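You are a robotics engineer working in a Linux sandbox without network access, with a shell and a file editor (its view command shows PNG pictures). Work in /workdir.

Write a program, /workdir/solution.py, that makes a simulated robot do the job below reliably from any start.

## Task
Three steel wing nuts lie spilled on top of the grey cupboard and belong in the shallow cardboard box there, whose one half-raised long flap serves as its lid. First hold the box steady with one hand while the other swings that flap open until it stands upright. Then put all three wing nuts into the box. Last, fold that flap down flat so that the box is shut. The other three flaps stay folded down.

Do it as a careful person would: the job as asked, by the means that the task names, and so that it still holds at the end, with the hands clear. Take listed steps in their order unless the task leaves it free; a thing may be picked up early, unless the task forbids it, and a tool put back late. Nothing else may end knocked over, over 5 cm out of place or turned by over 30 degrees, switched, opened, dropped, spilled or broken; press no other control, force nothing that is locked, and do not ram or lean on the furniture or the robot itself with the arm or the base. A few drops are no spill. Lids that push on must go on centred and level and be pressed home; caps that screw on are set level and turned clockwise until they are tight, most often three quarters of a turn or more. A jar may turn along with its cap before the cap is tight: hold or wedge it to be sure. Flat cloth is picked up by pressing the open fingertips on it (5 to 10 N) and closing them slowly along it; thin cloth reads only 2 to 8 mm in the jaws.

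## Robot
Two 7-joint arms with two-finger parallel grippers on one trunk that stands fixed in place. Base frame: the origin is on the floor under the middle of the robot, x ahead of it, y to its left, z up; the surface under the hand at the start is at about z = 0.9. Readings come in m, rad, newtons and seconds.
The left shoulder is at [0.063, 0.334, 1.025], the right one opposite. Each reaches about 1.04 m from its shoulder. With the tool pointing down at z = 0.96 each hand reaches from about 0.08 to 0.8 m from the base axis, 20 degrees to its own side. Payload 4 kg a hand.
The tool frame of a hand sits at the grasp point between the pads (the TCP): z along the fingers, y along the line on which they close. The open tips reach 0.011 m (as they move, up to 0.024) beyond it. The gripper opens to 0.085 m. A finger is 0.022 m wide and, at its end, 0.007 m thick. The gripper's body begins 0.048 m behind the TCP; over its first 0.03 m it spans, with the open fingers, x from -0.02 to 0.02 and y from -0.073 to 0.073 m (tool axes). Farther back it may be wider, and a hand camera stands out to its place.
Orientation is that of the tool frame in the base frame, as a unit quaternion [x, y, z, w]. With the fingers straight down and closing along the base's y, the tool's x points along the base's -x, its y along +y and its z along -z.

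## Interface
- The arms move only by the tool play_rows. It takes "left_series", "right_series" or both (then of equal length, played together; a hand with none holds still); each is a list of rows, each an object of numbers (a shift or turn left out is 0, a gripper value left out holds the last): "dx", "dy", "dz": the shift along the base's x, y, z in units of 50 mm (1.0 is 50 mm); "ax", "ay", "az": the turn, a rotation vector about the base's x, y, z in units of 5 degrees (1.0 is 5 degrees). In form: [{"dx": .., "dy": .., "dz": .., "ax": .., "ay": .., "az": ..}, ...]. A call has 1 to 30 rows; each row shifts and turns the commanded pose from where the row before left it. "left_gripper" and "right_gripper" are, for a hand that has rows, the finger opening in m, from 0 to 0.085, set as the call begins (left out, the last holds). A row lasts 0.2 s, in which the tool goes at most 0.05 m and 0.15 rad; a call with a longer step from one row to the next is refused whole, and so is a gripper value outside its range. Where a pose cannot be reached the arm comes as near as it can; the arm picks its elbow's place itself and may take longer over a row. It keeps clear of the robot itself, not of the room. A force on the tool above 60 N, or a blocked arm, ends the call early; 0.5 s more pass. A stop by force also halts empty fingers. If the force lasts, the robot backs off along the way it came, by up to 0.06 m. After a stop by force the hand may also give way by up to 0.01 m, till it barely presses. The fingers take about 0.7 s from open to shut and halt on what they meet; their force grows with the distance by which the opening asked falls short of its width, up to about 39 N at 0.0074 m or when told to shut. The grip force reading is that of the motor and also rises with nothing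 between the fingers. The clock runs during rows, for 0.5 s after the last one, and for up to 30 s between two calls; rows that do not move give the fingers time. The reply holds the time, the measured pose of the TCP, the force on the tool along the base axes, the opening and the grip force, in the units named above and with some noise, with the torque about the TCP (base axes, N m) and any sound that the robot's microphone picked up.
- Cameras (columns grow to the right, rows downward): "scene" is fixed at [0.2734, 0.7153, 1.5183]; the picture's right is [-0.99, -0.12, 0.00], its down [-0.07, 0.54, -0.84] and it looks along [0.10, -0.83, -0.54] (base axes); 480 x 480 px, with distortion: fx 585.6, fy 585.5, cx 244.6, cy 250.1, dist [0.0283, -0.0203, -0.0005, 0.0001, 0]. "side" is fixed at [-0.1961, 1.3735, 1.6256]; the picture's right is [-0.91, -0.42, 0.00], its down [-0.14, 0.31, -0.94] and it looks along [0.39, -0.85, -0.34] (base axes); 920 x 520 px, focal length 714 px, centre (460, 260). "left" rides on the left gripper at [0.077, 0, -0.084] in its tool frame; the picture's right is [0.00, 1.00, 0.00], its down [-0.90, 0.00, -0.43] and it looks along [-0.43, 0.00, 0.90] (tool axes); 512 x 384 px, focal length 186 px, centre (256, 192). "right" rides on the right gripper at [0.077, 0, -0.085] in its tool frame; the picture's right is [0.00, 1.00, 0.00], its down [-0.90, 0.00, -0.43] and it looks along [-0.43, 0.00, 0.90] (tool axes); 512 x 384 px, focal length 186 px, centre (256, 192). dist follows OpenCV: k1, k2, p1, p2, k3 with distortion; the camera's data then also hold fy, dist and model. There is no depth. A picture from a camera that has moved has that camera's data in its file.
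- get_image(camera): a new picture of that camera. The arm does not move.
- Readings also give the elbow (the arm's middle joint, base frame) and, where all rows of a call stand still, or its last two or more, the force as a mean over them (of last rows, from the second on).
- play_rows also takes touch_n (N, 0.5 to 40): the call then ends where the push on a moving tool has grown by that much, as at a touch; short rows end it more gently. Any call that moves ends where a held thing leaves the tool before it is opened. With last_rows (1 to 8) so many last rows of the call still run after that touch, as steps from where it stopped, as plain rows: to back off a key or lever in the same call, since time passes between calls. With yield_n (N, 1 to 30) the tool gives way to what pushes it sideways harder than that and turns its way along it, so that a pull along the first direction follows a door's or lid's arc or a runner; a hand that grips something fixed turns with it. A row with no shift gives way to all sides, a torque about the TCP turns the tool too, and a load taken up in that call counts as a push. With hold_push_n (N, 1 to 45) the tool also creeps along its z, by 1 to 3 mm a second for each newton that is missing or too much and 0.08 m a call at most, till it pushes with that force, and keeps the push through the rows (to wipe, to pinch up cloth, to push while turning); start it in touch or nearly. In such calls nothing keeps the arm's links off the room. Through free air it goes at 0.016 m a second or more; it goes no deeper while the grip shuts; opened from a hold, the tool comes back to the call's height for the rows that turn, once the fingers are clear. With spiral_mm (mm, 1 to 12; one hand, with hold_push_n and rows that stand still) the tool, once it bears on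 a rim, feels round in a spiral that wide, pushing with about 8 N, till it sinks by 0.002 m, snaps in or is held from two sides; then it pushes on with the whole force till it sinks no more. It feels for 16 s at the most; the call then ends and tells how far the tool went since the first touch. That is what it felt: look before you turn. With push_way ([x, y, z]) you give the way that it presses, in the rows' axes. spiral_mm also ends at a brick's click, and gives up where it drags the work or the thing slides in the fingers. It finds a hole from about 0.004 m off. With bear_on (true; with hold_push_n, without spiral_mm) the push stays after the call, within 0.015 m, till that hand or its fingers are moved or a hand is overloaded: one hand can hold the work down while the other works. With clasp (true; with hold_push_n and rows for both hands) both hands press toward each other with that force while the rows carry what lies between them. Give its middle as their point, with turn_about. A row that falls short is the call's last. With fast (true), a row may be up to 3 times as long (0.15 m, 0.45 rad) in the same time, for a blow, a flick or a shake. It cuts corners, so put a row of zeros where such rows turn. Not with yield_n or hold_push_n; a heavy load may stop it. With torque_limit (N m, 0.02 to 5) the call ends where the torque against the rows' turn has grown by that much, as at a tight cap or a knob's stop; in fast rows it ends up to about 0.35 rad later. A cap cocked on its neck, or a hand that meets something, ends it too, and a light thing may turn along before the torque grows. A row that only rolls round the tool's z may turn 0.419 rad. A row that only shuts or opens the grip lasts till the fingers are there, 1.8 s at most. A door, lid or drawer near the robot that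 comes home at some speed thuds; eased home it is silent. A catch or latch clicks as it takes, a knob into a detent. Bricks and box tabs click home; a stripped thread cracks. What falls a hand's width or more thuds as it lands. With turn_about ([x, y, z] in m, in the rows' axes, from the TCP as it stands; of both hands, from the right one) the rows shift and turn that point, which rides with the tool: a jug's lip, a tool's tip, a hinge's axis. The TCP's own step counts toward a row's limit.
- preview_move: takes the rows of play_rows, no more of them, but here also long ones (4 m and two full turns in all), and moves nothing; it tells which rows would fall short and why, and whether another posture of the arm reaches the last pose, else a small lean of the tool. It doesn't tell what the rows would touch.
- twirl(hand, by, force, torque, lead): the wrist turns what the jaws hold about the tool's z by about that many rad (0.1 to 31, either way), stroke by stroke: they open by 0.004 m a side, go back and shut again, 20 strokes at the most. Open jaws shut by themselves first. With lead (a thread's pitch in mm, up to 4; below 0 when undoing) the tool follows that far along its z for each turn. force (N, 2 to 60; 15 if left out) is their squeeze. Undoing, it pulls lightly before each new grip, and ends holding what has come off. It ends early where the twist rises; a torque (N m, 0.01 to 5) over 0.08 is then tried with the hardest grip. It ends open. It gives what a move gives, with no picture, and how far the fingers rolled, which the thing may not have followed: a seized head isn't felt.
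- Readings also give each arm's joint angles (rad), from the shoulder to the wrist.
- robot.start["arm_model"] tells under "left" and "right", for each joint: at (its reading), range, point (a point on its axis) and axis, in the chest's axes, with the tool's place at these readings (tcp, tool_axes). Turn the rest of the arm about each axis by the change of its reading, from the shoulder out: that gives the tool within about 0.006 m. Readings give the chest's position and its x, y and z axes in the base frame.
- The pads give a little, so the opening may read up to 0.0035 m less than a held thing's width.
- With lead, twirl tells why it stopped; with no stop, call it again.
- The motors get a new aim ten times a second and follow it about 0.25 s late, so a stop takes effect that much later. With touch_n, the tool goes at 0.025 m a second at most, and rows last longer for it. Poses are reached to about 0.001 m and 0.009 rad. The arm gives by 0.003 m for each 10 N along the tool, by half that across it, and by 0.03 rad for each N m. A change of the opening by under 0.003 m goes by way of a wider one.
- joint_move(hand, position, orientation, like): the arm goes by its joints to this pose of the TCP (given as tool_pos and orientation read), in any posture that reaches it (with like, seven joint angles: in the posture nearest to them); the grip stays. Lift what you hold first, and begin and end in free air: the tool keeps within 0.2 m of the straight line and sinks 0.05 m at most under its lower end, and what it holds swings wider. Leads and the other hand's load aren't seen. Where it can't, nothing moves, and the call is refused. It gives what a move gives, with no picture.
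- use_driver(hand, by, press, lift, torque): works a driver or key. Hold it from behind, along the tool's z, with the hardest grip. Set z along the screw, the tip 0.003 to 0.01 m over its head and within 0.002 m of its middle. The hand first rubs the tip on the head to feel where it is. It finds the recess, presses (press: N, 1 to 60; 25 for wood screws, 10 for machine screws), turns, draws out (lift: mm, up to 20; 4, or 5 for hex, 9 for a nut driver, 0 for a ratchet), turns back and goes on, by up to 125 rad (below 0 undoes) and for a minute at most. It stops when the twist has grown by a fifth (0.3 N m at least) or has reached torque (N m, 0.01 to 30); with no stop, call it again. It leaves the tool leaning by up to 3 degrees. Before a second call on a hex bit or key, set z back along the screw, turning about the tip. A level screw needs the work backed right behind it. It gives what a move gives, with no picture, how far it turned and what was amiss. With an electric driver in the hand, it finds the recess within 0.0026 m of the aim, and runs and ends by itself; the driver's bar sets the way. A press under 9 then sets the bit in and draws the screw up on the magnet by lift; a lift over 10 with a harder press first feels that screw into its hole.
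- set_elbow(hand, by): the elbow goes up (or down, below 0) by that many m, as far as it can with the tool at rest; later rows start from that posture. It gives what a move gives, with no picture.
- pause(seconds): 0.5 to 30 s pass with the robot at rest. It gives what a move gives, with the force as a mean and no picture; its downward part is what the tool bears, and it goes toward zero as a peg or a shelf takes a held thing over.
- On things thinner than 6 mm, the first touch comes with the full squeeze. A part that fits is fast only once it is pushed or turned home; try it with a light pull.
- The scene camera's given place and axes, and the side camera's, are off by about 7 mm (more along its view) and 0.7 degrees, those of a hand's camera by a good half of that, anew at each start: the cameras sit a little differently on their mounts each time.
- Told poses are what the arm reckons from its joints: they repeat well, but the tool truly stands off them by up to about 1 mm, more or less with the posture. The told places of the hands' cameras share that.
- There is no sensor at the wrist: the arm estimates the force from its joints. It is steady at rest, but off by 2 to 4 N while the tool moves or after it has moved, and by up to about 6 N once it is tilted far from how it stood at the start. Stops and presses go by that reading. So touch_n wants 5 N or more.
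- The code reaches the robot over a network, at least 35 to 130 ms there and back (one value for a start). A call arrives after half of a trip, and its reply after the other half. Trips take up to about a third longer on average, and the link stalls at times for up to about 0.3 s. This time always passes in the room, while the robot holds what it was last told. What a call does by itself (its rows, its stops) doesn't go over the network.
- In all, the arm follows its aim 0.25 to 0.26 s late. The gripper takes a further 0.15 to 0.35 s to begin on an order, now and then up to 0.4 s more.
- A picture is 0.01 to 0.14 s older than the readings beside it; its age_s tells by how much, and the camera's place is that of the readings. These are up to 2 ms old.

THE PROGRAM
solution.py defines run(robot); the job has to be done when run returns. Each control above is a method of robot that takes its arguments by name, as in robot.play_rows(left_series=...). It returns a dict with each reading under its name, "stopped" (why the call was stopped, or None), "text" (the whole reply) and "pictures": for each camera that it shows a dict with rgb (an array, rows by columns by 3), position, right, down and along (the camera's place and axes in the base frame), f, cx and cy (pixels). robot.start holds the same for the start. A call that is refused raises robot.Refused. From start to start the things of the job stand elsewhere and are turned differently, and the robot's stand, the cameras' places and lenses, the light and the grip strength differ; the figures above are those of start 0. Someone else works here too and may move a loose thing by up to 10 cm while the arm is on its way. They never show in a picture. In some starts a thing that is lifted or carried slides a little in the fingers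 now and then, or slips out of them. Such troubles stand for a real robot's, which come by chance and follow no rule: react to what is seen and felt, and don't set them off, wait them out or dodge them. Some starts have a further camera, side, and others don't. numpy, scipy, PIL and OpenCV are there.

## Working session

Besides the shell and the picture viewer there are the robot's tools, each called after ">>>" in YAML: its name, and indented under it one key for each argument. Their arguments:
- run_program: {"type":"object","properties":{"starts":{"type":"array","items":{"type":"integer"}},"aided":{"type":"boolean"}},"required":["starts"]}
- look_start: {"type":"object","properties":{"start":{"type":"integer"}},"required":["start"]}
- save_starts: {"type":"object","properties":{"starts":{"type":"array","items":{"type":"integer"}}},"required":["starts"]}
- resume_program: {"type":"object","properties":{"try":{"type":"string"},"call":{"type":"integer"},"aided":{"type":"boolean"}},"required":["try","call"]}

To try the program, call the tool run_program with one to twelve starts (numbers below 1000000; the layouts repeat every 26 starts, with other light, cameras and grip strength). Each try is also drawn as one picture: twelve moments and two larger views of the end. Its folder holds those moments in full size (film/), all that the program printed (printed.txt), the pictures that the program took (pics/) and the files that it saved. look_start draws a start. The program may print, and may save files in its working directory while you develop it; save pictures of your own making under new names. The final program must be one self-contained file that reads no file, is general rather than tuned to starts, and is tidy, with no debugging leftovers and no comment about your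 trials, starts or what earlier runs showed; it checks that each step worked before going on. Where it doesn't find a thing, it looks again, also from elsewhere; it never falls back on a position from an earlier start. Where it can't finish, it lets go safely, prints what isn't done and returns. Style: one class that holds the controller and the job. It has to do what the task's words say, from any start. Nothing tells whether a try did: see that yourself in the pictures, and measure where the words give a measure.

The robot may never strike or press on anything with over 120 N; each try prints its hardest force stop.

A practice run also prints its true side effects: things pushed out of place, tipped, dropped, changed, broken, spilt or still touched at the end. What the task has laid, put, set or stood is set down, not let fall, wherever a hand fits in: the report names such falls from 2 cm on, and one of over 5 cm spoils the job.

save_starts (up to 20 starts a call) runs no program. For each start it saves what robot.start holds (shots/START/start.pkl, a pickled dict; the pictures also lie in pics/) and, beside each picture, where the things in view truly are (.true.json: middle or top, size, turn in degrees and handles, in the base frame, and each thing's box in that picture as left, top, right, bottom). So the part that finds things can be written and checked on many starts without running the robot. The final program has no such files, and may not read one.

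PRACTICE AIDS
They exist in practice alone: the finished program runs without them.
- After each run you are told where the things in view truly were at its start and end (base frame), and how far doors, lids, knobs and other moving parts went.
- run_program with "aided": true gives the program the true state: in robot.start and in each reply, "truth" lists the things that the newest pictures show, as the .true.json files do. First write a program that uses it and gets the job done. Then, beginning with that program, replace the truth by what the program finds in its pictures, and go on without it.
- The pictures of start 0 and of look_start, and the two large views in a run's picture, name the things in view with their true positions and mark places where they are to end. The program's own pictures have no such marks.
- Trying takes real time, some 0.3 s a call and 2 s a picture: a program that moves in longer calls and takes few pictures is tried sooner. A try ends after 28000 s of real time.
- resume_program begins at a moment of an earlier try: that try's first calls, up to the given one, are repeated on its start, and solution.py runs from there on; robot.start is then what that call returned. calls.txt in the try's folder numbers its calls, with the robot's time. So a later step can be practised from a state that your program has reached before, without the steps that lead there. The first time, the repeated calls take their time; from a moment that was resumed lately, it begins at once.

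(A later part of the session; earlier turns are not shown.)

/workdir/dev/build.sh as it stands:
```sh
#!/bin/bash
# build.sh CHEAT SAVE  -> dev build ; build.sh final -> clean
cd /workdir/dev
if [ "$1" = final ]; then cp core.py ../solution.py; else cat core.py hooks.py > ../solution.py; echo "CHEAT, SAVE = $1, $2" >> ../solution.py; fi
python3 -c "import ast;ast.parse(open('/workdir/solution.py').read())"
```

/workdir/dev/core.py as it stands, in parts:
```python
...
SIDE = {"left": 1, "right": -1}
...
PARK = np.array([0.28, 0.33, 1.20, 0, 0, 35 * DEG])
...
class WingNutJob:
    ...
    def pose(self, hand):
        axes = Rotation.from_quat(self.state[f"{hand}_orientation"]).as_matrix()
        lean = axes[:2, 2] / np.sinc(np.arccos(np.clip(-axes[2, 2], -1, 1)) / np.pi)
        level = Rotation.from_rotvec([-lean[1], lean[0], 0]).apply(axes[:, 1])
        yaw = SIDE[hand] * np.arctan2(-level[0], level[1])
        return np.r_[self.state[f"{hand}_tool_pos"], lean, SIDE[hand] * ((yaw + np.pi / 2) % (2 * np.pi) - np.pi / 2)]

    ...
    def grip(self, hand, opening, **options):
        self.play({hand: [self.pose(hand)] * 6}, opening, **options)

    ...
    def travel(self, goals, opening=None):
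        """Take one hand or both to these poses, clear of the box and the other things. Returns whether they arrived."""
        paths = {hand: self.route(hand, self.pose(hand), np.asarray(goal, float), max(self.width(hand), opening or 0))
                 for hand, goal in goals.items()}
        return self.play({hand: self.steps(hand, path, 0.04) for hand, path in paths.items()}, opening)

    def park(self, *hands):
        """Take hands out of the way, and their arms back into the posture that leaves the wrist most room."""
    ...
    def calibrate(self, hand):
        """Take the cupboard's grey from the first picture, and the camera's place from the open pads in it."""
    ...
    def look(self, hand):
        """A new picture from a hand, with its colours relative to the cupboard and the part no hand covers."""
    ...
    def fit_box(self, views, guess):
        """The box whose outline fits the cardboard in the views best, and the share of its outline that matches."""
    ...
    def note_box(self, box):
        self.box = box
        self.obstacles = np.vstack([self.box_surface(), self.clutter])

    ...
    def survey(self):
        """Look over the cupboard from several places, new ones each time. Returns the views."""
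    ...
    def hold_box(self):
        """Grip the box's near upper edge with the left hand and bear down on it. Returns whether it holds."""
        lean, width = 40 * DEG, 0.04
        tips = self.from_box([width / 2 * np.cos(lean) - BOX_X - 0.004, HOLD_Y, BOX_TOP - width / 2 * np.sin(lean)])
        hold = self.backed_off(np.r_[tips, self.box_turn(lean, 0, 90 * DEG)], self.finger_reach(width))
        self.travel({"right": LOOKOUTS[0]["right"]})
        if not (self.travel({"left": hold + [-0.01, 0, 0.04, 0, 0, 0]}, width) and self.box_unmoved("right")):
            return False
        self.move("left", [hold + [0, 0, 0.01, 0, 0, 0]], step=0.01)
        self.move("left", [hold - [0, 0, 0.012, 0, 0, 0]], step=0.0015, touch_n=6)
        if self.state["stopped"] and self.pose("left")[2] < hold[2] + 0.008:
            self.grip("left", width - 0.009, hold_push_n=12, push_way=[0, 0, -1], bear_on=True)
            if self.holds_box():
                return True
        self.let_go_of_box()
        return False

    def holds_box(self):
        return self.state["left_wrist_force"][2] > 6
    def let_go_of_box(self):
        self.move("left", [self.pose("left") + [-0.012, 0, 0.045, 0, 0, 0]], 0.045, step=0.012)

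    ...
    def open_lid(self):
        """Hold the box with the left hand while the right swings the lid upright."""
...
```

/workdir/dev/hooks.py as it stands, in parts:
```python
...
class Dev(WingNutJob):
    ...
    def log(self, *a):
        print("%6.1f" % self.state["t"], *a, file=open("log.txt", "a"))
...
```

```bash
cd /workdir; cat dev/hooks.py | head -120; ls runs/015_start20; sed -n 1,45p runs/015_start20/log.txt | cut -c1-330
```

```text
# ---- development hooks
import pickle, time, traceback
np.set_printoptions(precision=3, suppress=True, linewidth=200)
class Dev(WingNutJob):
    n = 0
    truth = {}
    def note(self, r):
        T = r.get("truth")
        if T: self.truth = T
    def log(self, *a):
        print("%6.1f" % self.state["t"], *a, file=open("log.txt", "a"))
    def tb(self):
        if not self.truth: return ""
        b = [t for t in self.truth if t["name"] == "sample carton" and "centre" in t]
        l = [t["now"] for t in self.truth if "front flap" in t["name"]]
        return (b[0]["centre"][:2], b[0]["yaw"] - 90, l) if b else l
    def play(self, series, opening=None, **o):
        ok = super().play(series, opening, **o); r = self.state["stopped"]
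        if not ok and not r: r = "SHORT"
        self.note(self.state)
        txt = self.state["text"]
        extra = [l for l in txt.split("\n") if l.startswith("heard") or "short" in l]
        for h in series:
            self.log("  play", h, len(series[h]), opening, o.get("touch_n"), self.pose(h) / [1, 1, 1, DEG, DEG, DEG], "w", self.width(h), "F", self.state[h + "_wrist_force"], "J", np.round(self.state[h + "_joint angles"], 1), "E%.2f" % self.state[h + "_elbow"][2], (r or "").replace("the force on the tool changed by as much as was asked", "TOUCH").split(";")[0][:140], *extra)
        return ok
    def look(self, hand):
        real = self.robot.get_image
        v = super().look(hand)
        Dev.n += 1
        self.log("look", Dev.n, hand)
        if SAVE:
            keep = {k: x for k, x in v.items() if k not in ("colours",)}
            keep["free"] = (v["free"] * 255).astype(np.uint8)
            import inspect
            pickle.dump(dict(view=keep, grey=self.grey[hand], truth=self.robot.truth, box=self.box, by=inspect.stack()[1].function, poses={h: self.pose(h) for h in SIDE}, widths={h: self.width(h) for h in SIDE}, packed=list(self.packed)), open("v%03d.pkl" % Dev.n, "wb"))
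        if self.robot.truth: self.truth = self.robot.truth
        if self.robot.truth and sum(t["name"] == "wing nut" for t in self.truth) != 3: self.log("TRUTH NUTS", len(self.true_nuts()))
        return v
    def fit_box(self, views, guess):
        t = time.process_time(); box, match = super().fit_box(views, guess)
        self.log("box", len(views), None if box is None else box / [1, 1, DEG, DEG], "match %.2f" % match, "true", self.tb(), "%.1fs" % (time.process_time() - t))
        return box, match
    def plan_grasp(self, hand, nut, others):
        t = time.process_time(); r = super().plan_grasp(hand, nut, others)
        self.log("grasp", hand, nut / [1, 1, 1, DEG, 1], "none" if r[1] is None else "%.1f %s w%.3f room %.3f" % (r[0], r[1] / [1, 1, 1, DEG, DEG, DEG], r[2], self.clearance([r[1], self.backed_off(r[1], .11)], r[2])), "%.1fs" % (time.process_time() - t))
        return r
    def plan_drop(self, hand, width):
        t = time.process_time(); r = super().plan_drop(hand, width)
        self.log("drop", hand, width, "none" if r[1] is None else "%.1f %s %s room %.3f" % (r[0], self.to_box(r[1][:3]), r[1][3:] / DEG, self.clearance([r[1], self.backed_off(r[1], .11)], width + .012)), "%.1fs" % (time.process_time() - t))
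        return r
    def route(self, *a):
        r = super().route(*a)
        room = self.clearance([a[1]] + r, a[3])
        if room < 0.004 or len(r) > 3: self.log("TIGHT ROUTE %.3f" % room, a[0], a[1], *r)
        return r
    def true_nuts(self):
        return [np.array([*t["centre"][:2], t["foot_top_z"][0], t["yaw"] * DEG, 0.2]) for t in self.truth if t["name"] == "wing nut"]
    def find_nuts(self, views, least):
        t = time.process_time(); r = super().find_nuts(views, least)
        self.log("nuts", *[n / [1, 1, 1, DEG, 1] for n in r if n[4] > 0.08], "+%d" % sum(n[4] <= 0.08 for n in r), "%.1fs" % (time.process_time() - t))
        if self.truth: self.log("true", *[(t["centre"], t["yaw"], t["tilt"]) for t in self.truth if t["name"] == "wing nut"])
        if not CHEAT: return r
        N = self.true_nuts()
        for n in N: n[3] = (n[3] + np.pi / 2) % np.pi - np.pi / 2; n[2] = self.support(n[:3])
        return N
    def holds_box(self):
        self.log('HOLD', self.state['left_wrist_force'], self.width('left')); return super().holds_box()
    def pin_down(self, view, nut):
        r = super().pin_down(view, nut); self.log("pinned", r / [1, 1, 1, DEG, 1]); return r
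    def place(self, hand, grasp):
        r = super().place(hand, grasp)
        self.log("PLACED", r)
        return r
    def park(self, *hands):
        super().park(*hands)
        self.log("parked", *[np.round(self.state[h + "_joint angles"], 1) for h in hands])
    def pick(self, *a):
        r = super().pick(*a); self.log("PICKED", r is not None, self.width(a[0])); return r

class Spy:
    def __init__(self, r): self._r = r; self.truth = r.start.get("truth")
    def __getattr__(self, k): return getattr(self._r, k)
    def get_image(self, **k):
        r = self._r.get_image(**k); self.truth = r.get("truth"); return r

class Spill(Dev):
    """Perception data: lets nuts fall on the cupboard to see how they look when they lie anyhow."""
    count = 0
    def place(self, hand, grasp):
        Spill.count += 1
        if Spill.count > 9: raise GiveUp("enough")
        p = self.pose(hand); k = Spill.count
        goal = np.r_[self.from_box([-0.17, 0.14 * (k % 3 - 1) + 0.05, 0.12]), 0.3 * (k % 2), 0.25 * (k % 3 - 1), p[5]]
        goal[0] = max(goal[0], self.top[0][0] + 0.08)
        self.travel({hand: goal}); self.grip(hand, 0.04); return False
    def look_into_box(self, hand): pass
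    def plan_drop(self, hand, width): return 0, None
    def open_lid(self): self.survey()

class Fumble(Dev):
    """Recovery test: lets nuts go on the way."""
    count = 0
    spots = [[-0.05, 0.0, 0.125], [-0.135, 0.05, 0.12], [-0.02, 0.13, 0.125], [-0.15, -0.1, 0.12], [-0.07, -0.1, 0.125]]
    def place(self, hand, grasp):
        Fumble.count += 1; k = Fumble.count
        if k > len(self.spots): return super().place(hand, grasp)
        spot = list(self.spots[k - 1]); p = self.pose(hand)
        if k == 3: spot[1] *= SIDE[hand]
        goal = np.r_[self.from_box(spot), self.box_turn(0.25, 0, 0)]
        self.travel({hand: goal}); self.grip(hand, self.width(hand) + 0.014); self.log("FUMBLED"); return False

def run(robot):
    {2: Spill, 3: Fumble}.get(SAVE, Dev)(Spy(robot)).run()
calls.txt
film
film.png
log.txt
pics
printed.txt
solution.py
v001.pkl
v002.pkl
v003.pkl
v004.pkl
v005.pkl
v006.pkl
v007.pkl
v008.pkl
v009.pkl
v010.pkl
v011.pkl
v012.pkl
v013.pkl
v014.pkl
v015.pkl
v016.pkl
v017.pkl
v018.pkl
v019.pkl
v020.pkl
v021.pkl
v022.pkl
v023.pkl
v024.pkl
v025.pkl
v026.pkl
v027.pkl
v028.pkl
v029.pkl
v030.pkl
v031.pkl
v032.pkl
v033.pkl
v034.pkl
v035.pkl
v036.pkl
v037.pkl
v038.pkl
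v039.pkl
v040.pkl
v041.pkl
v042.pkl
v043.pkl
v044.pkl
v045.pkl
v046.pkl
v047.pkl
v048.pkl
   2.5   play left 8 None None [ 0.279  0.33   1.2   -0.075 -0.144 34.913] w 0.0851 F [-1.7, 0.4, 0.3] J [ 0.4 -0.2  0.3  1.6  0.1  1.8  2.4] E1.43 
   2.5   play right 6 None None [  0.28   -0.331   1.2    -0.075   0.144 -35.022] w 0.0851 F [0.6, 0.5, -0.8] J [ 0.3 -0.2  0.2  1.5  0.   1.8  2.5] E1.44 
   4.4 parked [-0.  -0.2 -0.   1.5 -0.   1.8  2.6] [ 0.3 -0.2  0.2  1.5  0.   1.8  2.5]
   7.3   play left 9 0.085 None [0.36  0.041 1.201 9.984 0.03  0.345] w 0.0851 F [-0.4, 0.1, 0.1] J [ 0.5  0.2 -0.5  1.2  0.3  1.7  2.2] E1.44 
   7.3   play right 6 0.085 None [  0.36   -0.269   1.2    10.035  -0.3   -15.235] w 0.0851 F [1.3, 0.2, -1.5] J [ 0.4 -0.1  0.1  1.5  0.1  1.6  2.6] E1.44 
   7.3 look 1 left
   7.3 look 2 right
   9.8   play left 6 0.085 None [ 0.52   0.129  1.2   14.818  0.1   -0.116] w 0.0851 F [0.0, 0.6, -0.6] J [ 0.2  0.3 -0.5  1.   0.3  1.6  2.6] E1.42 
   9.8   play right 5 0.085 None [ 0.5   -0.2    1.2   14.95   0.071 -4.738] w 0.0851 F [0.4, -1.7, -0.3] J [0.4 0.2 0.1 1.2 0.1 1.5 2.7] E1.44 
   9.8 look 3 left
   9.8 look 4 right
  12.3   play left 6 0.085 None [ 0.501  0.31   1.199 15.217 -0.252 19.875] w 0.0851 F [0.0, -0.2, -0.6] J [-0.2  0.1 -0.3  1.3  0.1  1.5  2.7] E1.44 
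  12.3 look 5 left
  14.1   play left 6 0.085 None [ 0.34   0.28   1.2    5.35   0.015 20.056] w 0.0851 F [-0.8, 1.2, 0.2] J [-0.2 -0.1 -0.3  1.5 -0.   1.7  2.7] E1.44 
  14.1   play right 6 0.085 None [ 0.36  -0.08   1.201 10.327 -0.229 -0.   ] w 0.0851 F [1.6, -1.2, -0.5] J [ 0.7  0.1 -0.1  1.3  0.1  1.6  2.4] E1.44 
  14.1 look 6 left
  14.1 look 7 right
  14.1 box 7 [ 0.613 -0.101  0.027 43.424] match 0.99 true ([0.609, -0.1], 0.0, [45.0]) 0.3s
  16.5   play right 6 None None [  0.36   -0.27    1.2     9.92    0.651 -15.106] w 0.0851 F [1.3, -0.4, -0.9] J [ 0.4 -0.1  0.2  1.5  0.1  1.6  2.6] E1.44 
  20.1   play left 16 0.04 None [ 0.494  0.008  1.023 39.689 -0.106 90.172] w 0.0403 F [-0.2, -1.1, 0.8] J [ 0.7  0.3 -0.3  1.8  1.   0.8 -0. ] E1.42 
  20.1 look 8 right
  20.1 box 1 [ 0.612 -0.1   -0.1   45.   ] match 0.99 true ([0.609, -0.1], 0.0, [45.0]) 0.0s
  22.3   play left 5 None None [ 0.505  0.01   0.993 40.021  0.195 90.086] w 0.0403 F [-1.0, -0.7, 0.3] J [ 0.7  0.4 -0.3  1.8  1.   0.8 -0.1] E1.42 
  25.3   play left 16 None 6 [ 0.504  0.01   0.982 40.202  0.165 90.   ] w 0.0403 F [-0.6, -0.6, 1.1] J [ 0.7  0.4 -0.3  1.9  1.1  0.8 -0.1] E1.41 stopped in row 12 (left hand): TOUCH heard: thud
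  27.9   play left 6 0.031 None [ 0.503  0.009  0.985 40.97  -0.383 90.086] w 0.0314 F [-2.3, -0.2, 1.3] J [ 0.7  0.4 -0.2  1.9  1.1  0.7 -0.2] E1.41 stopped in row 5 (left hand): the held thing left the tool
  27.9 HOLD [-2.3, -0.2, 1.3] 0.0314
  29.2   play left 5 0.045 None [ 0.491  0.01   1.03  40.97  -0.383 90.086] w 0.0451 F [-0.4, -1.2, -1.1] J [ 0.7  0.3 -0.3  1.8  1.   0.8 -0. ] E1.43 
  32.8   play left 14 None None [ 0.279  0.329  1.2    0.213 -0.293 35.166] w 0.0451 F [-0.9, -0.3, 0.2] J [ 0.3 -0.2  0.2  1.6  0.   1.8  2.5] E1.44 
  32.8   play right 5 None None [  0.28   -0.33    1.2    -0.075   0.144 -34.913] w 0.0851 F [0.3, -0.7, 0.5] J [ 0.3 -0.2  0.2  1.5  0.   1.8  2.4] E1.44 
  32.8 parked [ 0.3 -0.2  0.2  1.6  0.   1.8  2.5] [ 0.3 -0.2  0.2  1.5  0.   1.8  2.4]
  35.9   play left 10 0.085 None [0.376 0.021 1.2   9.983 0.584 0.115] w 0.0851 F [-0.6, -1.4, -0.1] J [ 0.7  0.3 -0.3  1.1  0.2  1.7  2.2] E1.43 
  35.9   play right 6 0.085 None [  0.375  -0.29    1.2    10.05   -0.186 -15.235] w 0.0851 F [0.3, -1.9, -1.4] J [ 0.4 -0.1  0.2  1.5  0.1  1.6  2.7] E1.44 
  35.9 look 9 left
  35.9 look 10 right
  37.6   play left 6 0.085 None [ 0.535  0.11   1.2   14.818 -0.03  -0.231] w 0.0851 F [0.7, -0.4, 0.1] J [ 0.4  0.4 -0.2  0.9  0.2  1.6  2.6] E1.42 
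  37.6   play right 5 0.085 None [ 0.515 -0.22   1.199 14.827 -0.153 -4.738] w 0.0851 F [-0.7, -1.7, -1.5] J [0.4 0.2 0.2 1.2 0.  1.5 2.8] E1.44 
  37.6 look 11 left
  37.6 look 12 right
  40.1   play left 6 0.085 None [ 0.515  0.289  1.199 15.195 -0.123 19.989] w 0.0851 F [-0.6, 0.3, 0.0] J [ 0.   0.2 -0.1  1.2  0.   1.5  2.7] E1.44 
  40.1 look 13 left
  42.5   play left 6 0.085 None [ 0.356  0.26   1.2    4.992  0.068 20.056] w 0.0851 F [-0.4, 1.1, 0.4] J [ 0.1 -0.1 -0.2  1.4  0.   1.7  2.6] E1.44 
  42.5   play right 6 0.085 None [ 0.375 -0.1    1.2   10.098  0.23  -0.   ] w 0.0851 F [2.2, 0.3, -0.2] J [ 0.7  0.1 -0.   1.3  0.1  1.6  2.4] E1.44 
  42.5 look 14 left
  42.5 look 15 right
  42.5 box 7 [ 0.614 -0.102 -0.189 43.517] match 0.99 true ([0.61, -0.1], 0.0, [45.0]) 0.3s
```

```bash
cd /workdir; sed -n 10,40p runs/015_start24/log.txt | cut -c1-330; grep -l "held thing left" runs/*/log.txt
```

```text
   7.7 look 3 left
   7.7 look 4 right
  10.1   play left 6 0.085 None [ 0.501  0.31   1.199 15.118 -0.34  20.217] w 0.0852 F [0.0, 0.1, 1.8] J [ 0.   0.1 -0.   1.3  0.   1.5  2.7] E1.44 
  10.1 look 5 left
  12.4   play left 6 0.085 None [ 0.34   0.281  1.2    5.33   0.128 20.056] w 0.0852 F [-1.1, 1.0, -0.5] J [ 0.1 -0.1 -0.1  1.5  0.   1.7  2.6] E1.44 
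  12.4   play right 6 0.085 None [ 0.36  -0.08   1.2    9.984  0.095 -0.23 ] w 0.0852 F [0.1, 0.3, -0.6] J [ 0.5  0.1 -0.4  1.3  0.2  1.7  2.3] E1.44 
  12.4 look 6 left
  12.4 look 7 right
  12.4 box 7 [ 0.56  -0.086  0.198 45.   ] match 0.98 true ([0.56, -0.084], 0.0, [45.0]) 0.3s
  15.0   play right 6 None None [  0.36   -0.27    1.2     9.978   0.221 -14.65 ] w 0.0852 F [-0.3, -0.4, 1.0] J [ 0.1 -0.1 -0.1  1.5  0.   1.6  2.7] E1.44 
  18.6   play left 16 0.04 None [ 0.441  0.024  1.023 39.613 -0.142 89.828] w 0.0404 F [0.3, 0.8, -0.2] J [ 0.8  0.2 -0.2  1.9  0.9  0.8 -0.1] E1.43 
  18.6 look 8 right
  18.6 box 1 [ 0.563 -0.087  0.778 46.374] match 0.99 true ([0.56, -0.084], 0.0, [45.0]) 0.0s
  20.1   play left 5 None None [ 0.452  0.024  0.994 40.098  0.113 90.086] w 0.0404 F [-1.3, -0.1, 2.4] J [ 0.9  0.3 -0.2  2.   1.   0.8 -0.2] E1.43 
  23.0   play left 16 None 6 [ 0.452  0.024  0.981 40.202  0.165 90.   ] w 0.0408 F [0.5, 1.9, 3.6] J [ 0.9  0.3 -0.2  2.   1.1  0.8 -0.2] E1.43 stopped in row 12 (left hand): TOUCH heard: thud
  25.4   play left 6 0.031 None [ 0.453  0.024  0.984 41.074  0.124 90.346] w 0.0328 F [-1.1, 2.1, 11.9] J [ 0.9  0.3 -0.2  2.   1.1  0.8 -0.3] E1.43 
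  25.4 HOLD [-1.1, 2.1, 11.9] 0.0328
  26.7   play right 8 0 None [ 0.426 -0.231  1.151 23.352 -0.149 -8.663] w 0.0 F [0.7, -0.8, -1.0] J [ 0.2 -0.1 -0.2  1.7  0.1  1.2  2.6] E1.44 stopped in row 5 (left hand): the held thing left the tool
  27.6   play right 4 None None [ 0.423 -0.221  1.157 23.378 -0.108 -9.022] w 0.0 F [-1.8, 3.9, 1.8] J [ 0.2 -0.1 -0.2  1.7  0.1  1.2  2.6] E1.44 stopped in row 2 (left hand): the held thing left the tool
  27.6 look 9 right
  29.2   play right 6 None None [ 0.601 -0.149  1.128 11.746 -0.086 -9.805] w 0.0 F [-1.1, 0.6, -0.7] J [ 0.3  0.5 -0.2  1.   0.2  1.5  2.6] E1.39 
  29.2 look 10 right
  29.2 box 2 [ 0.559 -0.083  0.436 45.333] match 0.99 true ([0.56, -0.084], 0.0, [45.0]) 0.1s
  29.2 HOLD [-2.2, 2.0, 12.0] 0.0324
  31.2   play right 7 0 None [ 0.522 -0.172  1.079 45.283  0.333  0.248] w 0.0 F [-0.4, 0.4, 0.3] J [ 0.4  0.  -0.2  2.   0.9  0.5  1.9] E1.45 
  31.2 HOLD [-0.5, 1.9, 12.7] 0.0324
  32.8   play right 6 None None [ 0.572 -0.172  1.029 45.026  0.479  0.62 ] w 0.0 F [-1.5, 2.4, 0.3] J [ 0.5  0.2 -0.   2.   1.1  0.4  1.8] E1.44 
  36.4   play right 13 None 15 [ 0.637 -0.173  1.063 45.026  0.479  0.62 ] w 0.0 F [-2.2, 0.7, 0.3] J [ 0.3  0.3 -0.1  1.8  0.8  0.5  2.1] E1.43 
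  37.5   play right 4 None None [ 0.602 -0.173  1.098 45.025  0.596  0.62 ] w 0.0 F [-1.1, 0.7, 0.9] J [ 0.3  0.2 -0.2  1.8  0.7  0.5  2.2] E1.44 
  39.3   play right 7 None None [ 0.599 -0.142  1.132 11.858 -0.107 -9.92 ] w 0.0 F [-0.5, 0.4, -0.8] J [ 0.2  0.5 -0.3  0.9  0.3  1.5  2.5] E1.39 
  39.3 look 11 right
runs/006_start0/log.txt
runs/007_start0/log.txt
runs/010_start0/log.txt
runs/011_start4/log.txt
runs/011_start7/log.txt
runs/012_start4/log.txt
runs/012_start7/log.txt
runs/014_start16/log.txt
runs/014_start18/log.txt
runs/014_start5/log.txt
runs/015_start20/log.txt
runs/015_start24/log.txt
```

```bash
cd /workdir; grep -H "held thing left" runs/01[1-5]*/log.txt | sed 's/J \[[^]]*\]//' | cut -c1-260; echo; grep -H -m2 "HOLD" runs/01[2-5]*/log.txt | cut -c1-120; sed -n 45,90p runs/015_start20/log.txt | grep -E "left 16|left 6 0.031|HOLD|box " | cut -c1-260
```

```text
runs/011_start4/log.txt: 243.1   play right 3 None None [ 0.425 -0.19   0.938 23.22   3.636  8.788] w 0.0 F [-0.4, -0.2, -0.6]  E1.44 stopped in row 3 (right hand): the held thing left the tool
runs/011_start7/log.txt:  32.4   play left 5 0.031 None [ 0.503 -0.058  0.985 40.97  -0.217 90.086] w 0.0312 F [0.7, 2.9, 4.2]  E1.39 stopped in row 5 (left hand): the held thing left the tool
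runs/012_start4/log.txt:  79.0   play left 17 None None [ 0.49   0.067  1.03   2.039  1.103 39.77 ] w 0.0 F [0.0, 0.3, -0.1]  E1.39 stopped in row 10 (left hand): the held thing left the tool heard: thud
runs/012_start4/log.txt: 209.9   play right 6 None None [ 0.509 -0.071  1.025  0.     0.     0.344] w 0.0 F [0.9, -0.5, -1.3]  E1.39 stopped in row 5 (right hand): the held thing left the tool
runs/012_start7/log.txt:  36.2   play right 13 None 15 [ 0.622 -0.258  1.031 45.028  0.    -0.   ] w 0.0 F [-1.6, 1.2, -0.6]  E1.43 stopped in row 1 (left hand): the held thing left the tool
runs/012_start7/log.txt: 261.6   play right 8 None None [  0.505  -0.245   1.006  23.643  -4.683 -11.969] w 0.0 F [-3.0, 1.7, -0.3]  E1.44 stopped in row 3 (right hand): the held thing left the tool
runs/014_start16/log.txt:  28.2   play left 6 0.031 None [ 0.441  0.009  0.985 41.045  0.32  90.432] w 0.0308 F [-1.1, -0.3, 1.1]  E1.42 stopped in row 2 (left hand): the held thing left the tool
runs/014_start18/log.txt:  33.2   play left 6 0.031 None [ 0.45   0.001  0.985 40.534 -0.196 89.914] w 0.0325 F [-0.1, 3.1, 0.7]  E1.42 stopped in row 5 (left hand): the held thing left the tool
runs/014_start18/log.txt:  65.0   play left 6 0.031 None [ 0.454  0.001  0.985 41.15  -0.414 90.   ] w 0.0311 F [0.2, 1.3, 1.4]  E1.42 stopped in row 1 (left hand): the held thing left the tool
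runs/014_start5/log.txt:  28.1   play left 6 0.031 None [ 0.466  0.051  0.985 40.839  2.072 93.026] w 0.0318 F [0.5, 0.1, 1.6]  E1.43 stopped in row 4 (left hand): the held thing left the tool
runs/015_start20/log.txt:  27.9   play left 6 0.031 None [ 0.503  0.009  0.985 40.97  -0.383 90.086] w 0.0314 F [-2.3, -0.2, 1.3]  E1.41 stopped in row 5 (left hand): the held thing left the tool
runs/015_start20/log.txt:  56.8   play left 6 0.031 None [ 0.506  0.007  0.985 40.818 -0.175 89.741] w 0.0314 F [-0.5, -0.7, 2.5]  E1.41 stopped in row 5 (left hand): the held thing left the tool
runs/015_start24/log.txt:  26.7   play right 8 0 None [ 0.426 -0.231  1.151 23.352 -0.149 -8.663] w 0.0 F [0.7, -0.8, -1.0]  E1.44 stopped in row 5 (left hand): the held thing left the tool
runs/015_start24/log.txt:  27.6   play right 4 None None [ 0.423 -0.221  1.157 23.378 -0.108 -9.022] w 0.0 F [-1.8, 3.9, 1.8]  E1.44 stopped in row 2 (left hand): the held thing left the tool

runs/012_start13/log.txt:  24.1 HOLD [-3.5, 2.4, 12.1] 0.0337
runs/012_start13/log.txt:  27.0 HOLD [-3.7, 2.5, 12.3] 0.0337
runs/012_start22/log.txt:  35.9 HOLD [0.2, 1.7, 13.4] 0.0341
runs/012_start22/log.txt:  38.1 HOLD [-0.6, 1.7, 12.4] 0.0341
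runs/012_start4/log.txt:  28.8 HOLD [-0.7, 1.3, 12.9] 0.0336
runs/012_start4/log.txt:  31.7 HOLD [-0.5, 1.5, 11.3] 0.0331
runs/012_start7/log.txt:  31.0 HOLD [0.3, 3.9, 11.7] 0.0323
runs/012_start7/log.txt:  33.8 HOLD [0.5, 3.9, 11.2] 0.0321
runs/013_start12/log.txt:  26.8 HOLD [1.9, -0.7, 11.8] 0.0328
runs/013_start12/log.txt:  29.1 HOLD [2.2, -0.4, 11.3] 0.0328
runs/013_start14/log.txt:  25.9 HOLD [0.3, 1.6, 12.1] 0.0325
runs/013_start14/log.txt:  28.1 HOLD [0.2, 1.8, 12.4] 0.0325
runs/013_start3/log.txt:  52.1 HOLD [0.3, 0.6, 12.4] 0.0319
runs/013_start3/log.txt:  54.3 HOLD [-0.5, 0.2, 11.8] 0.0319
runs/013_start5/log.txt:  28.1 HOLD [0.5, 1.9, 10.8] 0.0333
runs/013_start5/log.txt:  31.1 HOLD [-0.1, 2.1, 12.4] 0.0333
runs/013_start6/log.txt:  32.2 HOLD [-3.6, 2.7, 11.9] 0.032
runs/013_start6/log.txt:  34.3 HOLD [-3.3, 2.4, 12.0] 0.032
runs/013_start8/log.txt:  26.8 HOLD [-0.8, 1.9, 12.5] 0.0331
runs/013_start8/log.txt:  28.8 HOLD [-0.2, 1.5, 12.0] 0.0331
runs/014_start16/log.txt:  28.2 HOLD [-1.1, -0.3, 1.1] 0.0308
runs/014_start16/log.txt:  58.7 HOLD [-0.7, 1.4, 10.2] 0.0315
runs/014_start17/log.txt:  35.3 HOLD [-0.8, 0.7, 12.1] 0.0333
runs/014_start17/log.txt:  37.4 HOLD [-0.6, 1.3, 11.7] 0.0333
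runs/014_start18/log.txt:  33.2 HOLD [-0.1, 3.1, 0.7] 0.0325
runs/014_start18/log.txt:  65.0 HOLD [0.2, 1.3, 1.4] 0.0311
runs/014_start19/log.txt:  27.4 HOLD [0.5, 0.9, 11.4] 0.0341
runs/014_start19/log.txt:  30.5 HOLD [0.1, 1.0, 11.7] 0.0341
runs/014_start5/log.txt:  28.1 HOLD [0.5, 0.1, 1.6] 0.0318
runs/014_start5/log.txt:  60.1 HOLD [-2.9, 1.5, 12.0] 0.0329
runs/014_start6/log.txt:  32.0 HOLD [-3.8, 2.9, 11.8] 0.0324
runs/014_start6/log.txt:  34.1 HOLD [-4.0, 2.9, 12.1] 0.0324
runs/015_start17/log.txt:  34.0 HOLD [-0.6, 0.3, 9.8] 0.0327
runs/015_start17/log.txt:  36.0 HOLD [-2.0, 2.3, 13.2] 0.0333
runs/015_start20/log.txt:  27.9 HOLD [-2.3, -0.2, 1.3] 0.0314
runs/015_start20/log.txt:  56.8 HOLD [-0.5, -0.7, 2.5] 0.0314
runs/015_start21/log.txt:  25.7 HOLD [-3.3, 2.8, 11.4] 0.0327
runs/015_start21/log.txt:  28.0 HOLD [-3.1, 3.9, 12.7] 0.0327
runs/015_start23/log.txt:  25.5 HOLD [-0.4, 2.6, 12.1] 0.0332
runs/015_start23/log.txt:  27.6 HOLD [-0.1, 2.1, 12.6] 0.0332
runs/015_start24/log.txt:  25.4 HOLD [-1.1, 2.1, 11.9] 0.0328
runs/015_start24/log.txt:  29.2 HOLD [-2.2, 2.0, 12.0] 0.0324
runs/015_start25/log.txt:  31.2 HOLD [-0.6, 2.6, 11.1] 0.0327
runs/015_start25/log.txt:  34.1 HOLD [-0.1, 3.3, 11.5] 0.0327
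  42.5 box 7 [ 0.614 -0.102 -0.189 43.517] match 0.99 true ([0.61, -0.1], 0.0, [45.0]) 0.3s
  50.0   play left 16 0.04 None [ 0.496  0.01   1.023 40.201 -0.287 89.655] w 0.04 F [-0.4, -0.3, 0.3] J [ 0.7  0.3 -0.3  1.8  1.   0.8 -0. ] E1.42 
  50.0 box 1 [ 0.614 -0.1   -0.134 45.022] match 0.99 true ([0.61, -0.1], 0.0, [45.0]) 0.0s
  54.5   play left 16 None 6 [ 0.506  0.009  0.982 40.049  0.105 89.827] w 0.04 F [-1.5, -1.4, 1.2] J [ 0.7  0.4 -0.3  1.8  1.1  0.8 -0.1] E1.41 stopped in row 12 (left hand): TOUCH
  56.8   play left 6 0.031 None [ 0.506  0.007  0.985 40.818 -0.175 89.741] w 0.0314 F [-0.5, -0.7, 2.5] J [ 0.7  0.4 -0.3  1.9  1.1  0.8 -0.1] E1.41 stopped in row 5 (left hand): the held thing left the tool
  56.8 HOLD [-0.5, -0.7, 2.5] 0.0314
  73.4 box 7 [ 0.619 -0.103 -0.463 43.255] match 0.99 true ([0.615, -0.102], 0.0, [45.0]) 0.3s
  81.0   play left 16 0.04 None [ 0.501  0.009  1.023 39.944 -0.398 89.569] w 0.0403 F [-1.2, -1.0, -0.8] J [ 0.8  0.3 -0.1  1.8  0.9  0.8  0.1] E1.42 
  81.0 box 1 [ 0.618 -0.102 -0.509 44.987] match 0.99 true ([0.615, -0.102], 0.0, [45.0]) 0.0s
  85.4   play left 16 None 6 [ 0.512  0.008  0.982 40.277 -0.204 89.655] w 0.0406 F [-1.4, -0.2, 1.9] J [ 0.8  0.4 -0.1  1.8  1.   0.7 -0.1] E1.41 stopped in row 12 (left hand): TOUCH
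  87.8   play left 6 0.031 None [ 0.511  0.007  0.984 40.789 -0.475 89.827] w 0.0326 F [-3.0, 2.0, 12.2] J [ 0.8  0.4 -0.1  1.8  1.   0.7 -0.1] E1.41 
  87.8 HOLD [-3.0, 2.0, 12.2] 0.0326
  90.6 HOLD [-2.4, 1.6, 11.6] 0.0326
 101.7 box 2 [ 0.618 -0.101 -0.721 -2.396] match 0.99 true ([0.618, -0.102], -1.0, [-1.7]) 0.1s
```

```bash
cd /workdir; ls runs/015_start20/pics | head -20; ls runs/015_start20/film; cat runs/015_start20/calls.txt | sed -n 14,26p | cut -c1-300
```

```text
000_left.json
000_left.png
000_right.json
000_right.png
000_scene.json
000_scene.png
000_side.json
000_side.png
005_left.json
005_left.png
006_right.json
006_right.png
008_left.json
008_left.png
009_right.json
009_right.png
011_left.json
011_left.png
014_left.json
014_left.png
00_0s.png
01_20s.png
02_40s.png
03_57s.png
04_77s.png
05_96s.png
06_107s.png
07_131s.png
08_157s.png
09_186s.png
10_221s.png
11_256s.png
14 16.5 s play_rows
15 20.1 s play_rows
16 20.2 s get_image
17 22.3 s play_rows
18 25.3 s play_rows
19 27.9 s play_rows
20 29.2 s play_rows
21 32.8 s play_rows
22 35.9 s play_rows
23 36.0 s get_image
24 36.0 s get_image
25 37.6 s play_rows
26 37.7 s get_image
```

```bash
cd /workdir/dev; python3 - <<'E'
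s=open('core.py').read()
old='''        if self.state["stopped"] and self.pose("left")[2] < hold[2] + 0.008:
            self.grip("left", width - 0.009, hold_push_n=12, push_way=[0, 0, -1], bear_on=True)
            if self.holds_box():
                return True
'''
new='''        if self.state["stopped"] and self.pose("left")[2] < hold[2] + 0.008:
            self.bear_down()
            self.bear_down(width - 0.011)
            if self.state["stopped"] or not self.holds_box():
                self.bear_down()
            if self.holds_box():
                return True
'''
assert old in s
s=s.replace(old,new)
old='''    def holds_box(self):
'''
new='''    def bear_down(self, opening=None):
        self.grip("left", opening, hold_push_n=12, push_way=[0, 0, -1], bear_on=True)

    def holds_box(self):
'''
s=s.replace(old,new)
open('core.py','w').write(s)
h=open('hooks.py').read()
h=h.replace('''def run(robot):
    {2: Spill, 3: Fumble}''','''class Hold(Dev):
    """Holds the box several times, with the estimate a little off, then opens it."""
    def run(self):
        for hand in SIDE: self.calibrate(hand)
        self.survey()
        for dx in (0.0, 0.003, -0.003):
            keep = self.box.copy()
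            self.note_box(keep + [dx, 0, 0, 0])
            self.box_unmoved = lambda hand: self.fit_box([self.look(hand)], self.box) and True
            ok = self.hold_box(); self.log("HELD", dx, ok)
            if ok:
                self.travel({"right": PARK * [1, -1, 1, 1, 1, -1]}); self.holds_box(); self.let_go_of_box()
            del self.box_unmoved
            self.note_box(keep)
        self.open_lid()
        self.park(*SIDE)

def run(robot):
    {2: Spill, 3: Fumble, 4: Hold}''')
open('hooks.py','w').write(h)
E
./build.sh 0 4
```

```text
(no output)
```

>>> run_program:
  starts: [20,18,16,24]
  aided: true

```text
start 20: the program ran to its end; ended at 113 s after 70 calls; force stops 0; side effects: none; picture: runs/016_start20/film.png
truly, at the start (base frame, m): sample carton middle [0.609, -0.1, 0.937], turned 90.0 degrees; sample carton front flap middle [0.678, -0.1, 1.011], turned to 45.0 degrees (shut 90.0, open 0.0); wing nut middle [0.379, -0.185, 0.91], turned 90.0 degrees; sample carton top [0.609, -0.1, 0.908], turned 90.0 degrees; wing nut middle [0.349, 0.108, 0.91], turned -23.0 degrees; wing nut middle [0.384, -0.119, 0.91], turned -67.0 degrees; sample carton right flap middle [0.609, 0.063, 0.972], turned to 89.4 degrees (shut 90.0, open 0.0); sample carton back flap middle [0.553, -0.1, 0.982], turned to 84.0 degrees (shut 90.0, open 0.0); glue remover spray trigger middle [0.669, 0.221, 1.08], turned to -0.0 degrees (shut 0.0, open 20.0); measuring jug middle [0.479, 0.351, 0.972], turned -90.0 degrees; glue remover spray middle [0.669, 0.191, 1.012], turned -90.0 degrees; sample carton left flap middle [0.609, -0.263, 0.972], turned to 89.4 degrees (shut 90.0, open 0.0)
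truly, at the end (base frame, m): sample carton middle [0.619, -0.102, 0.937], turned 90.0 degrees; sample carton front flap middle [0.723, -0.102, 1.024], turned to -1.1 degrees (shut 90.0, open 0.0); wing nut middle [0.379, -0.185, 0.91], turned 90.0 degrees; sample carton top [0.619, -0.102, 0.908], turned 90.0 degrees; wing nut middle [0.349, 0.108, 0.91], turned -23.0 degrees; wing nut middle [0.384, -0.119, 0.91], turned -67.0 degrees; measuring jug middle [0.479, 0.351, 0.972], turned -90.0 degrees; lid middle [0.499, 0.53, 1.115], turned -90.0 degrees; gear oil bottle middle [0.499, 0.53, 1.011], turned -90.0 degrees; sample carton left flap middle [0.619, -0.265, 0.972], turned to 90.0 degrees (shut 90.0, open 0.0); glue remover spray trigger middle [0.669, 0.221, 1.08], turned to -0.0 degrees (shut 0.0, open 20.0); sample carton back flap middle [0.563, -0.102, 0.977], turned to 90.6 degrees (shut 90.0, open 0.0)
truly, parts that move: sample carton front flap turns from 90 (shut) to 0 (open) degrees: 45 at the start, -1.1 to 45 on the way, -1.1 at the end; sample carton right flap turns from 90 (shut) to 0 (open) degrees: 89.4 at the start, 89.4 to 90.1 on the way, 90 at the end; sample carton back flap turns from 90 (shut) to 0 (open) degrees: 84 at the start, 84 to 90.6 on the way, 90.6 at the end; glue remover spray trigger turns from 0 (shut) to 20 (open) degrees: -0 at the start, -0 to -0 on the way, -0 at the end; sample carton left flap turns from 90 (shut) to 0 (open) degrees: 89.4 at the start, 89.4 to 90.1 on the way, 90 at the end

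start 18: the program ran to its end; ended at 124 s after 73 calls; force stops 0; side effects: none; picture: runs/016_start18/film.png
truly, at the start (base frame, m): sample carton middle [0.56, -0.108, 0.937], turned 90.0 degrees; sample carton front flap middle [0.629, -0.108, 1.011], turned to 45.0 degrees (shut 90.0, open 0.0); wing nut middle [0.344, -0.27, 0.91], turned 174.0 degrees; wing nut middle [0.419, 0.042, 0.91], turned -58.0 degrees; wing nut middle [0.381, 0.19, 0.91], turned -63.0 degrees; sample carton right flap middle [0.56, 0.055, 0.972], turned to 89.4 degrees (shut 90.0, open 0.0); sample carton back flap middle [0.504, -0.108, 0.982], turned to 84.0 degrees (shut 90.0, open 0.0); glue remover spray trigger middle [0.62, 0.213, 1.08], turned to -0.0 degrees (shut 0.0, open 20.0); glue remover spray middle [0.62, 0.183, 1.012], turned -90.0 degrees; measuring jug middle [0.43, 0.343, 0.972], turned -90.0 degrees; sample carton left flap middle [0.56, -0.271, 0.972], turned to 89.4 degrees (shut 90.0, open 0.0)
truly, at the end (base frame, m): sample carton middle [0.561, -0.109, 0.937], turned 90.0 degrees; sample carton front flap middle [0.664, -0.108, 1.024], turned to 0.1 degrees (shut 90.0, open 0.0); wing nut middle [0.344, -0.27, 0.91], turned 174.0 degrees; wing nut middle [0.419, 0.042, 0.91], turned -58.0 degrees; wing nut middle [0.381, 0.19, 0.91], turned -63.0 degrees; lid middle [0.45, 0.522, 1.115], turned -90.0 degrees; measuring jug middle [0.43, 0.343, 0.972], turned -90.0 degrees; gear oil bottle middle [0.45, 0.522, 1.011], turned -90.0 degrees; sample carton left flap middle [0.562, -0.272, 0.972], turned to 90.0 degrees (shut 90.0, open 0.0); glue remover spray trigger middle [0.62, 0.213, 1.08], turned to -0.0 degrees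 (shut 0.0, open 20.0); sample carton back flap middle [0.506, -0.109, 0.977], turned to 90.6 degrees (shut 90.0, open 0.0); glue remover spray middle [0.62, 0.183, 1.012], turned -90.0 degrees
truly, parts that move: sample carton front flap turns from 90 (shut) to 0 (open) degrees: 45 at the start, 0.1 to 45 on the way, 0.1 at the end; sample carton right flap turns from 90 (shut) to 0 (open) degrees: 89.4 at the start, 89.4 to 90.1 on the way, 90 at the end; sample carton back flap turns from 90 (shut) to 0 (open) degrees: 84 at the start, 84 to 90.6 on the way, 90.6 at the end; glue remover spray trigger turns from 0 (shut) to 20 (open) degrees: -0 at the start, -0 to -0 on the way, -0 at the end; sample carton left flap turns from 90 (shut) to 0 (open) degrees: 89.4 at the start, 89.4 to 90.1 on the way, 90 at the end

start 16: the program ran to its end; ended at 113 s after 71 calls; force stops 0; side effects: none; picture: runs/016_start16/film.png
truly, at the start (base frame, m): sample carton middle [0.548, -0.1, 0.937], turned 90.0 degrees; sample carton front flap middle [0.617, -0.1, 1.011], turned to 45.0 degrees (shut 90.0, open 0.0); wing nut middle [0.38, -0.276, 0.91], turned 103.0 degrees; sample carton top [0.548, -0.1, 0.908], turned 90.0 degrees; wing nut middle [0.372, -0.145, 0.91], turned 27.0 degrees; wing nut middle [0.406, 0.021, 0.91], turned 27.0 degrees; sample carton right flap middle [0.548, 0.063, 0.972], turned to 89.4 degrees (shut 90.0, open 0.0); sample carton back flap middle [0.492, -0.1, 0.982], turned to 84.0 degrees (shut 90.0, open 0.0); glue remover spray trigger middle [0.608, 0.221, 1.08], turned to -0.0 degrees (shut 0.0, open 20.0); sample carton left flap middle [0.548, -0.263, 0.972], turned to 89.4 degrees (shut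 90.0, open 0.0); glue remover spray middle [0.608, 0.191, 1.012], turned -90.0 degrees; measuring jug middle [0.418, 0.351, 0.972], turned -90.0 degrees
truly, at the end (base frame, m): sample carton middle [0.55, -0.1, 0.937], turned 91.0 degrees; sample carton front flap middle [0.654, -0.099, 1.024], turned to -1.4 degrees (shut 90.0, open 0.0); wing nut middle [0.38, -0.276, 0.91], turned 103.0 degrees; sample carton top [0.55, -0.1, 0.908], turned 91.0 degrees; wing nut middle [0.372, -0.145, 0.91], turned 27.0 degrees; wing nut middle [0.406, 0.021, 0.91], turned 27.0 degrees; lid middle [0.438, 0.53, 1.115], turned -90.0 degrees; measuring jug middle [0.418, 0.351, 0.972], turned -90.0 degrees; gear oil bottle middle [0.438, 0.53, 1.011], turned -90.0 degrees; sample carton left flap middle [0.552, -0.263, 0.972], turned to 90.0 degrees (shut 90.0, open 0.0); glue remover spray trigger middle [0.608, 0.221, 1.08], turned to -0.0 degrees (shut 0.0, open 20.0); sample carton back flap middle [0.494, -0.101, 0.977], turned to 90.6 degrees (shut 90.0, open 0.0); glue remover spray middle [0.608, 0.191, 1.012], turned -90.0 degrees; sample carton right flap middle [0.548, 0.063, 0.972], turned to 90.0 degrees (shut 90.0, open 0.0); funnel middle [0.618, 0.45, 0.962], turned -90.0 degrees
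truly, parts that move: sample carton front flap turns from 90 (shut) to 0 (open) degrees: 45 at the start, -1.4 to 45 on the way, -1.4 at the end; sample carton right flap turns from 90 (shut) to 0 (open) degrees: 89.4 at the start, 89.4 to 90.1 on the way, 90 at the end; sample carton back flap turns from 90 (shut) to 0 (open) degrees: 84 at the start, 84 to 90.6 on the way, 90.6 at the end; glue remover spray trigger turns from 0 (shut) to 20 (open) degrees: -0 at the start, -0 to -0 on the way, -0 at the end; sample carton left flap turns from 90 (shut) to 0 (open) degrees: 89.4 at the start, 89.4 to 90.1 on the way, 90 at the end

start 24: the program ran to its end; ended at 114 s after 71 calls; force stops 0; side effects: none; picture: runs/016_start24/film.png
truly, at the start (base frame, m): sample carton middle [0.56, -0.084, 0.937], turned 90.0 degrees; sample carton front flap middle [0.629, -0.084, 1.011], turned to 45.0 degrees (shut 90.0, open 0.0); wing nut middle [0.402, -0.192, 0.91], turned -169.0 degrees; sample carton top [0.56, -0.084, 0.908], turned 90.0 degrees; wing nut middle [0.384, 0.061, 0.91], turned 157.0 degrees; wing nut middle [0.501, 0.218, 0.91], turned 177.0 degrees; sample carton back flap middle [0.504, -0.084, 0.982], turned to 84.0 degrees (shut 90.0, open 0.0); sample carton right flap middle [0.56, 0.079, 0.972], turned to 89.4 degrees (shut 90.0, open 0.0); glue remover spray trigger middle [0.62, 0.237, 1.08], turned to -0.0 degrees (shut 0.0, open 20.0); sample carton left flap middle [0.56, -0.247, 0.972], turned to 89.4 degrees (shut 90.0, open 0.0); measuring jug middle [0.43, 0.367, 0.972], turned -90.0 degrees; glue remover spray middle [0.62, 0.207, 1.012], turned -90.0 degrees
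truly, at the end (base frame, m): sample carton middle [0.56, -0.084, 0.937], turned 90.0 degrees; sample carton front flap middle [0.664, -0.083, 1.024], turned to -0.9 degrees (shut 90.0, open 0.0); wing nut middle [0.402, -0.192, 0.91], turned -169.0 degrees; sample carton top [0.56, -0.084, 0.908], turned 90.0 degrees; wing nut middle [0.384, 0.061, 0.91], turned 157.0 degrees; wing nut middle [0.501, 0.218, 0.91], turned 177.0 degrees; measuring jug middle [0.43, 0.367, 0.972], turned -90.0 degrees; lid middle [0.45, 0.546, 1.115], turned -90.0 degrees; gear oil bottle middle [0.45, 0.546, 1.011], turned -90.0 degrees; sample carton left flap middle [0.561, -0.247, 0.972], turned to 90.0 degrees (shut 90.0, open 0.0); glue remover spray trigger middle [0.62, 0.237, 1.08], turned to -0.0 degrees (shut 0.0, open 20.0); sample carton back flap middle [0.505, -0.084, 0.977], turned to 90.6 degrees (shut 90.0, open 0.0); glue remover spray middle [0.62, 0.207, 1.012], turned -90.0 degrees; sample carton right flap middle [0.559, 0.079, 0.972], turned to 90.0 degrees (shut 90.0, open 0.0)
truly, parts that move: sample carton front flap turns from 90 (shut) to 0 (open) degrees: 45 at the start, -0.9 to 45 on the way, -0.9 at the end; sample carton back flap turns from 90 (shut) to 0 (open) degrees: 84 at the start, 84 to 90.6 on the way, 90.6 at the end; sample carton right flap turns from 90 (shut) to 0 (open) degrees: 89.4 at the start, 89.4 to 90.1 on the way, 90 at the end; glue remover spray trigger turns from 0 (shut) to 20 (open) degrees: -0 at the start, -0 to -0 on the way, -0 at the end; sample carton left flap turns from 90 (shut) to 0 (open) degrees: 89.4 at the start, 89.4 to 90.1 on the way, 90 at the end
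```

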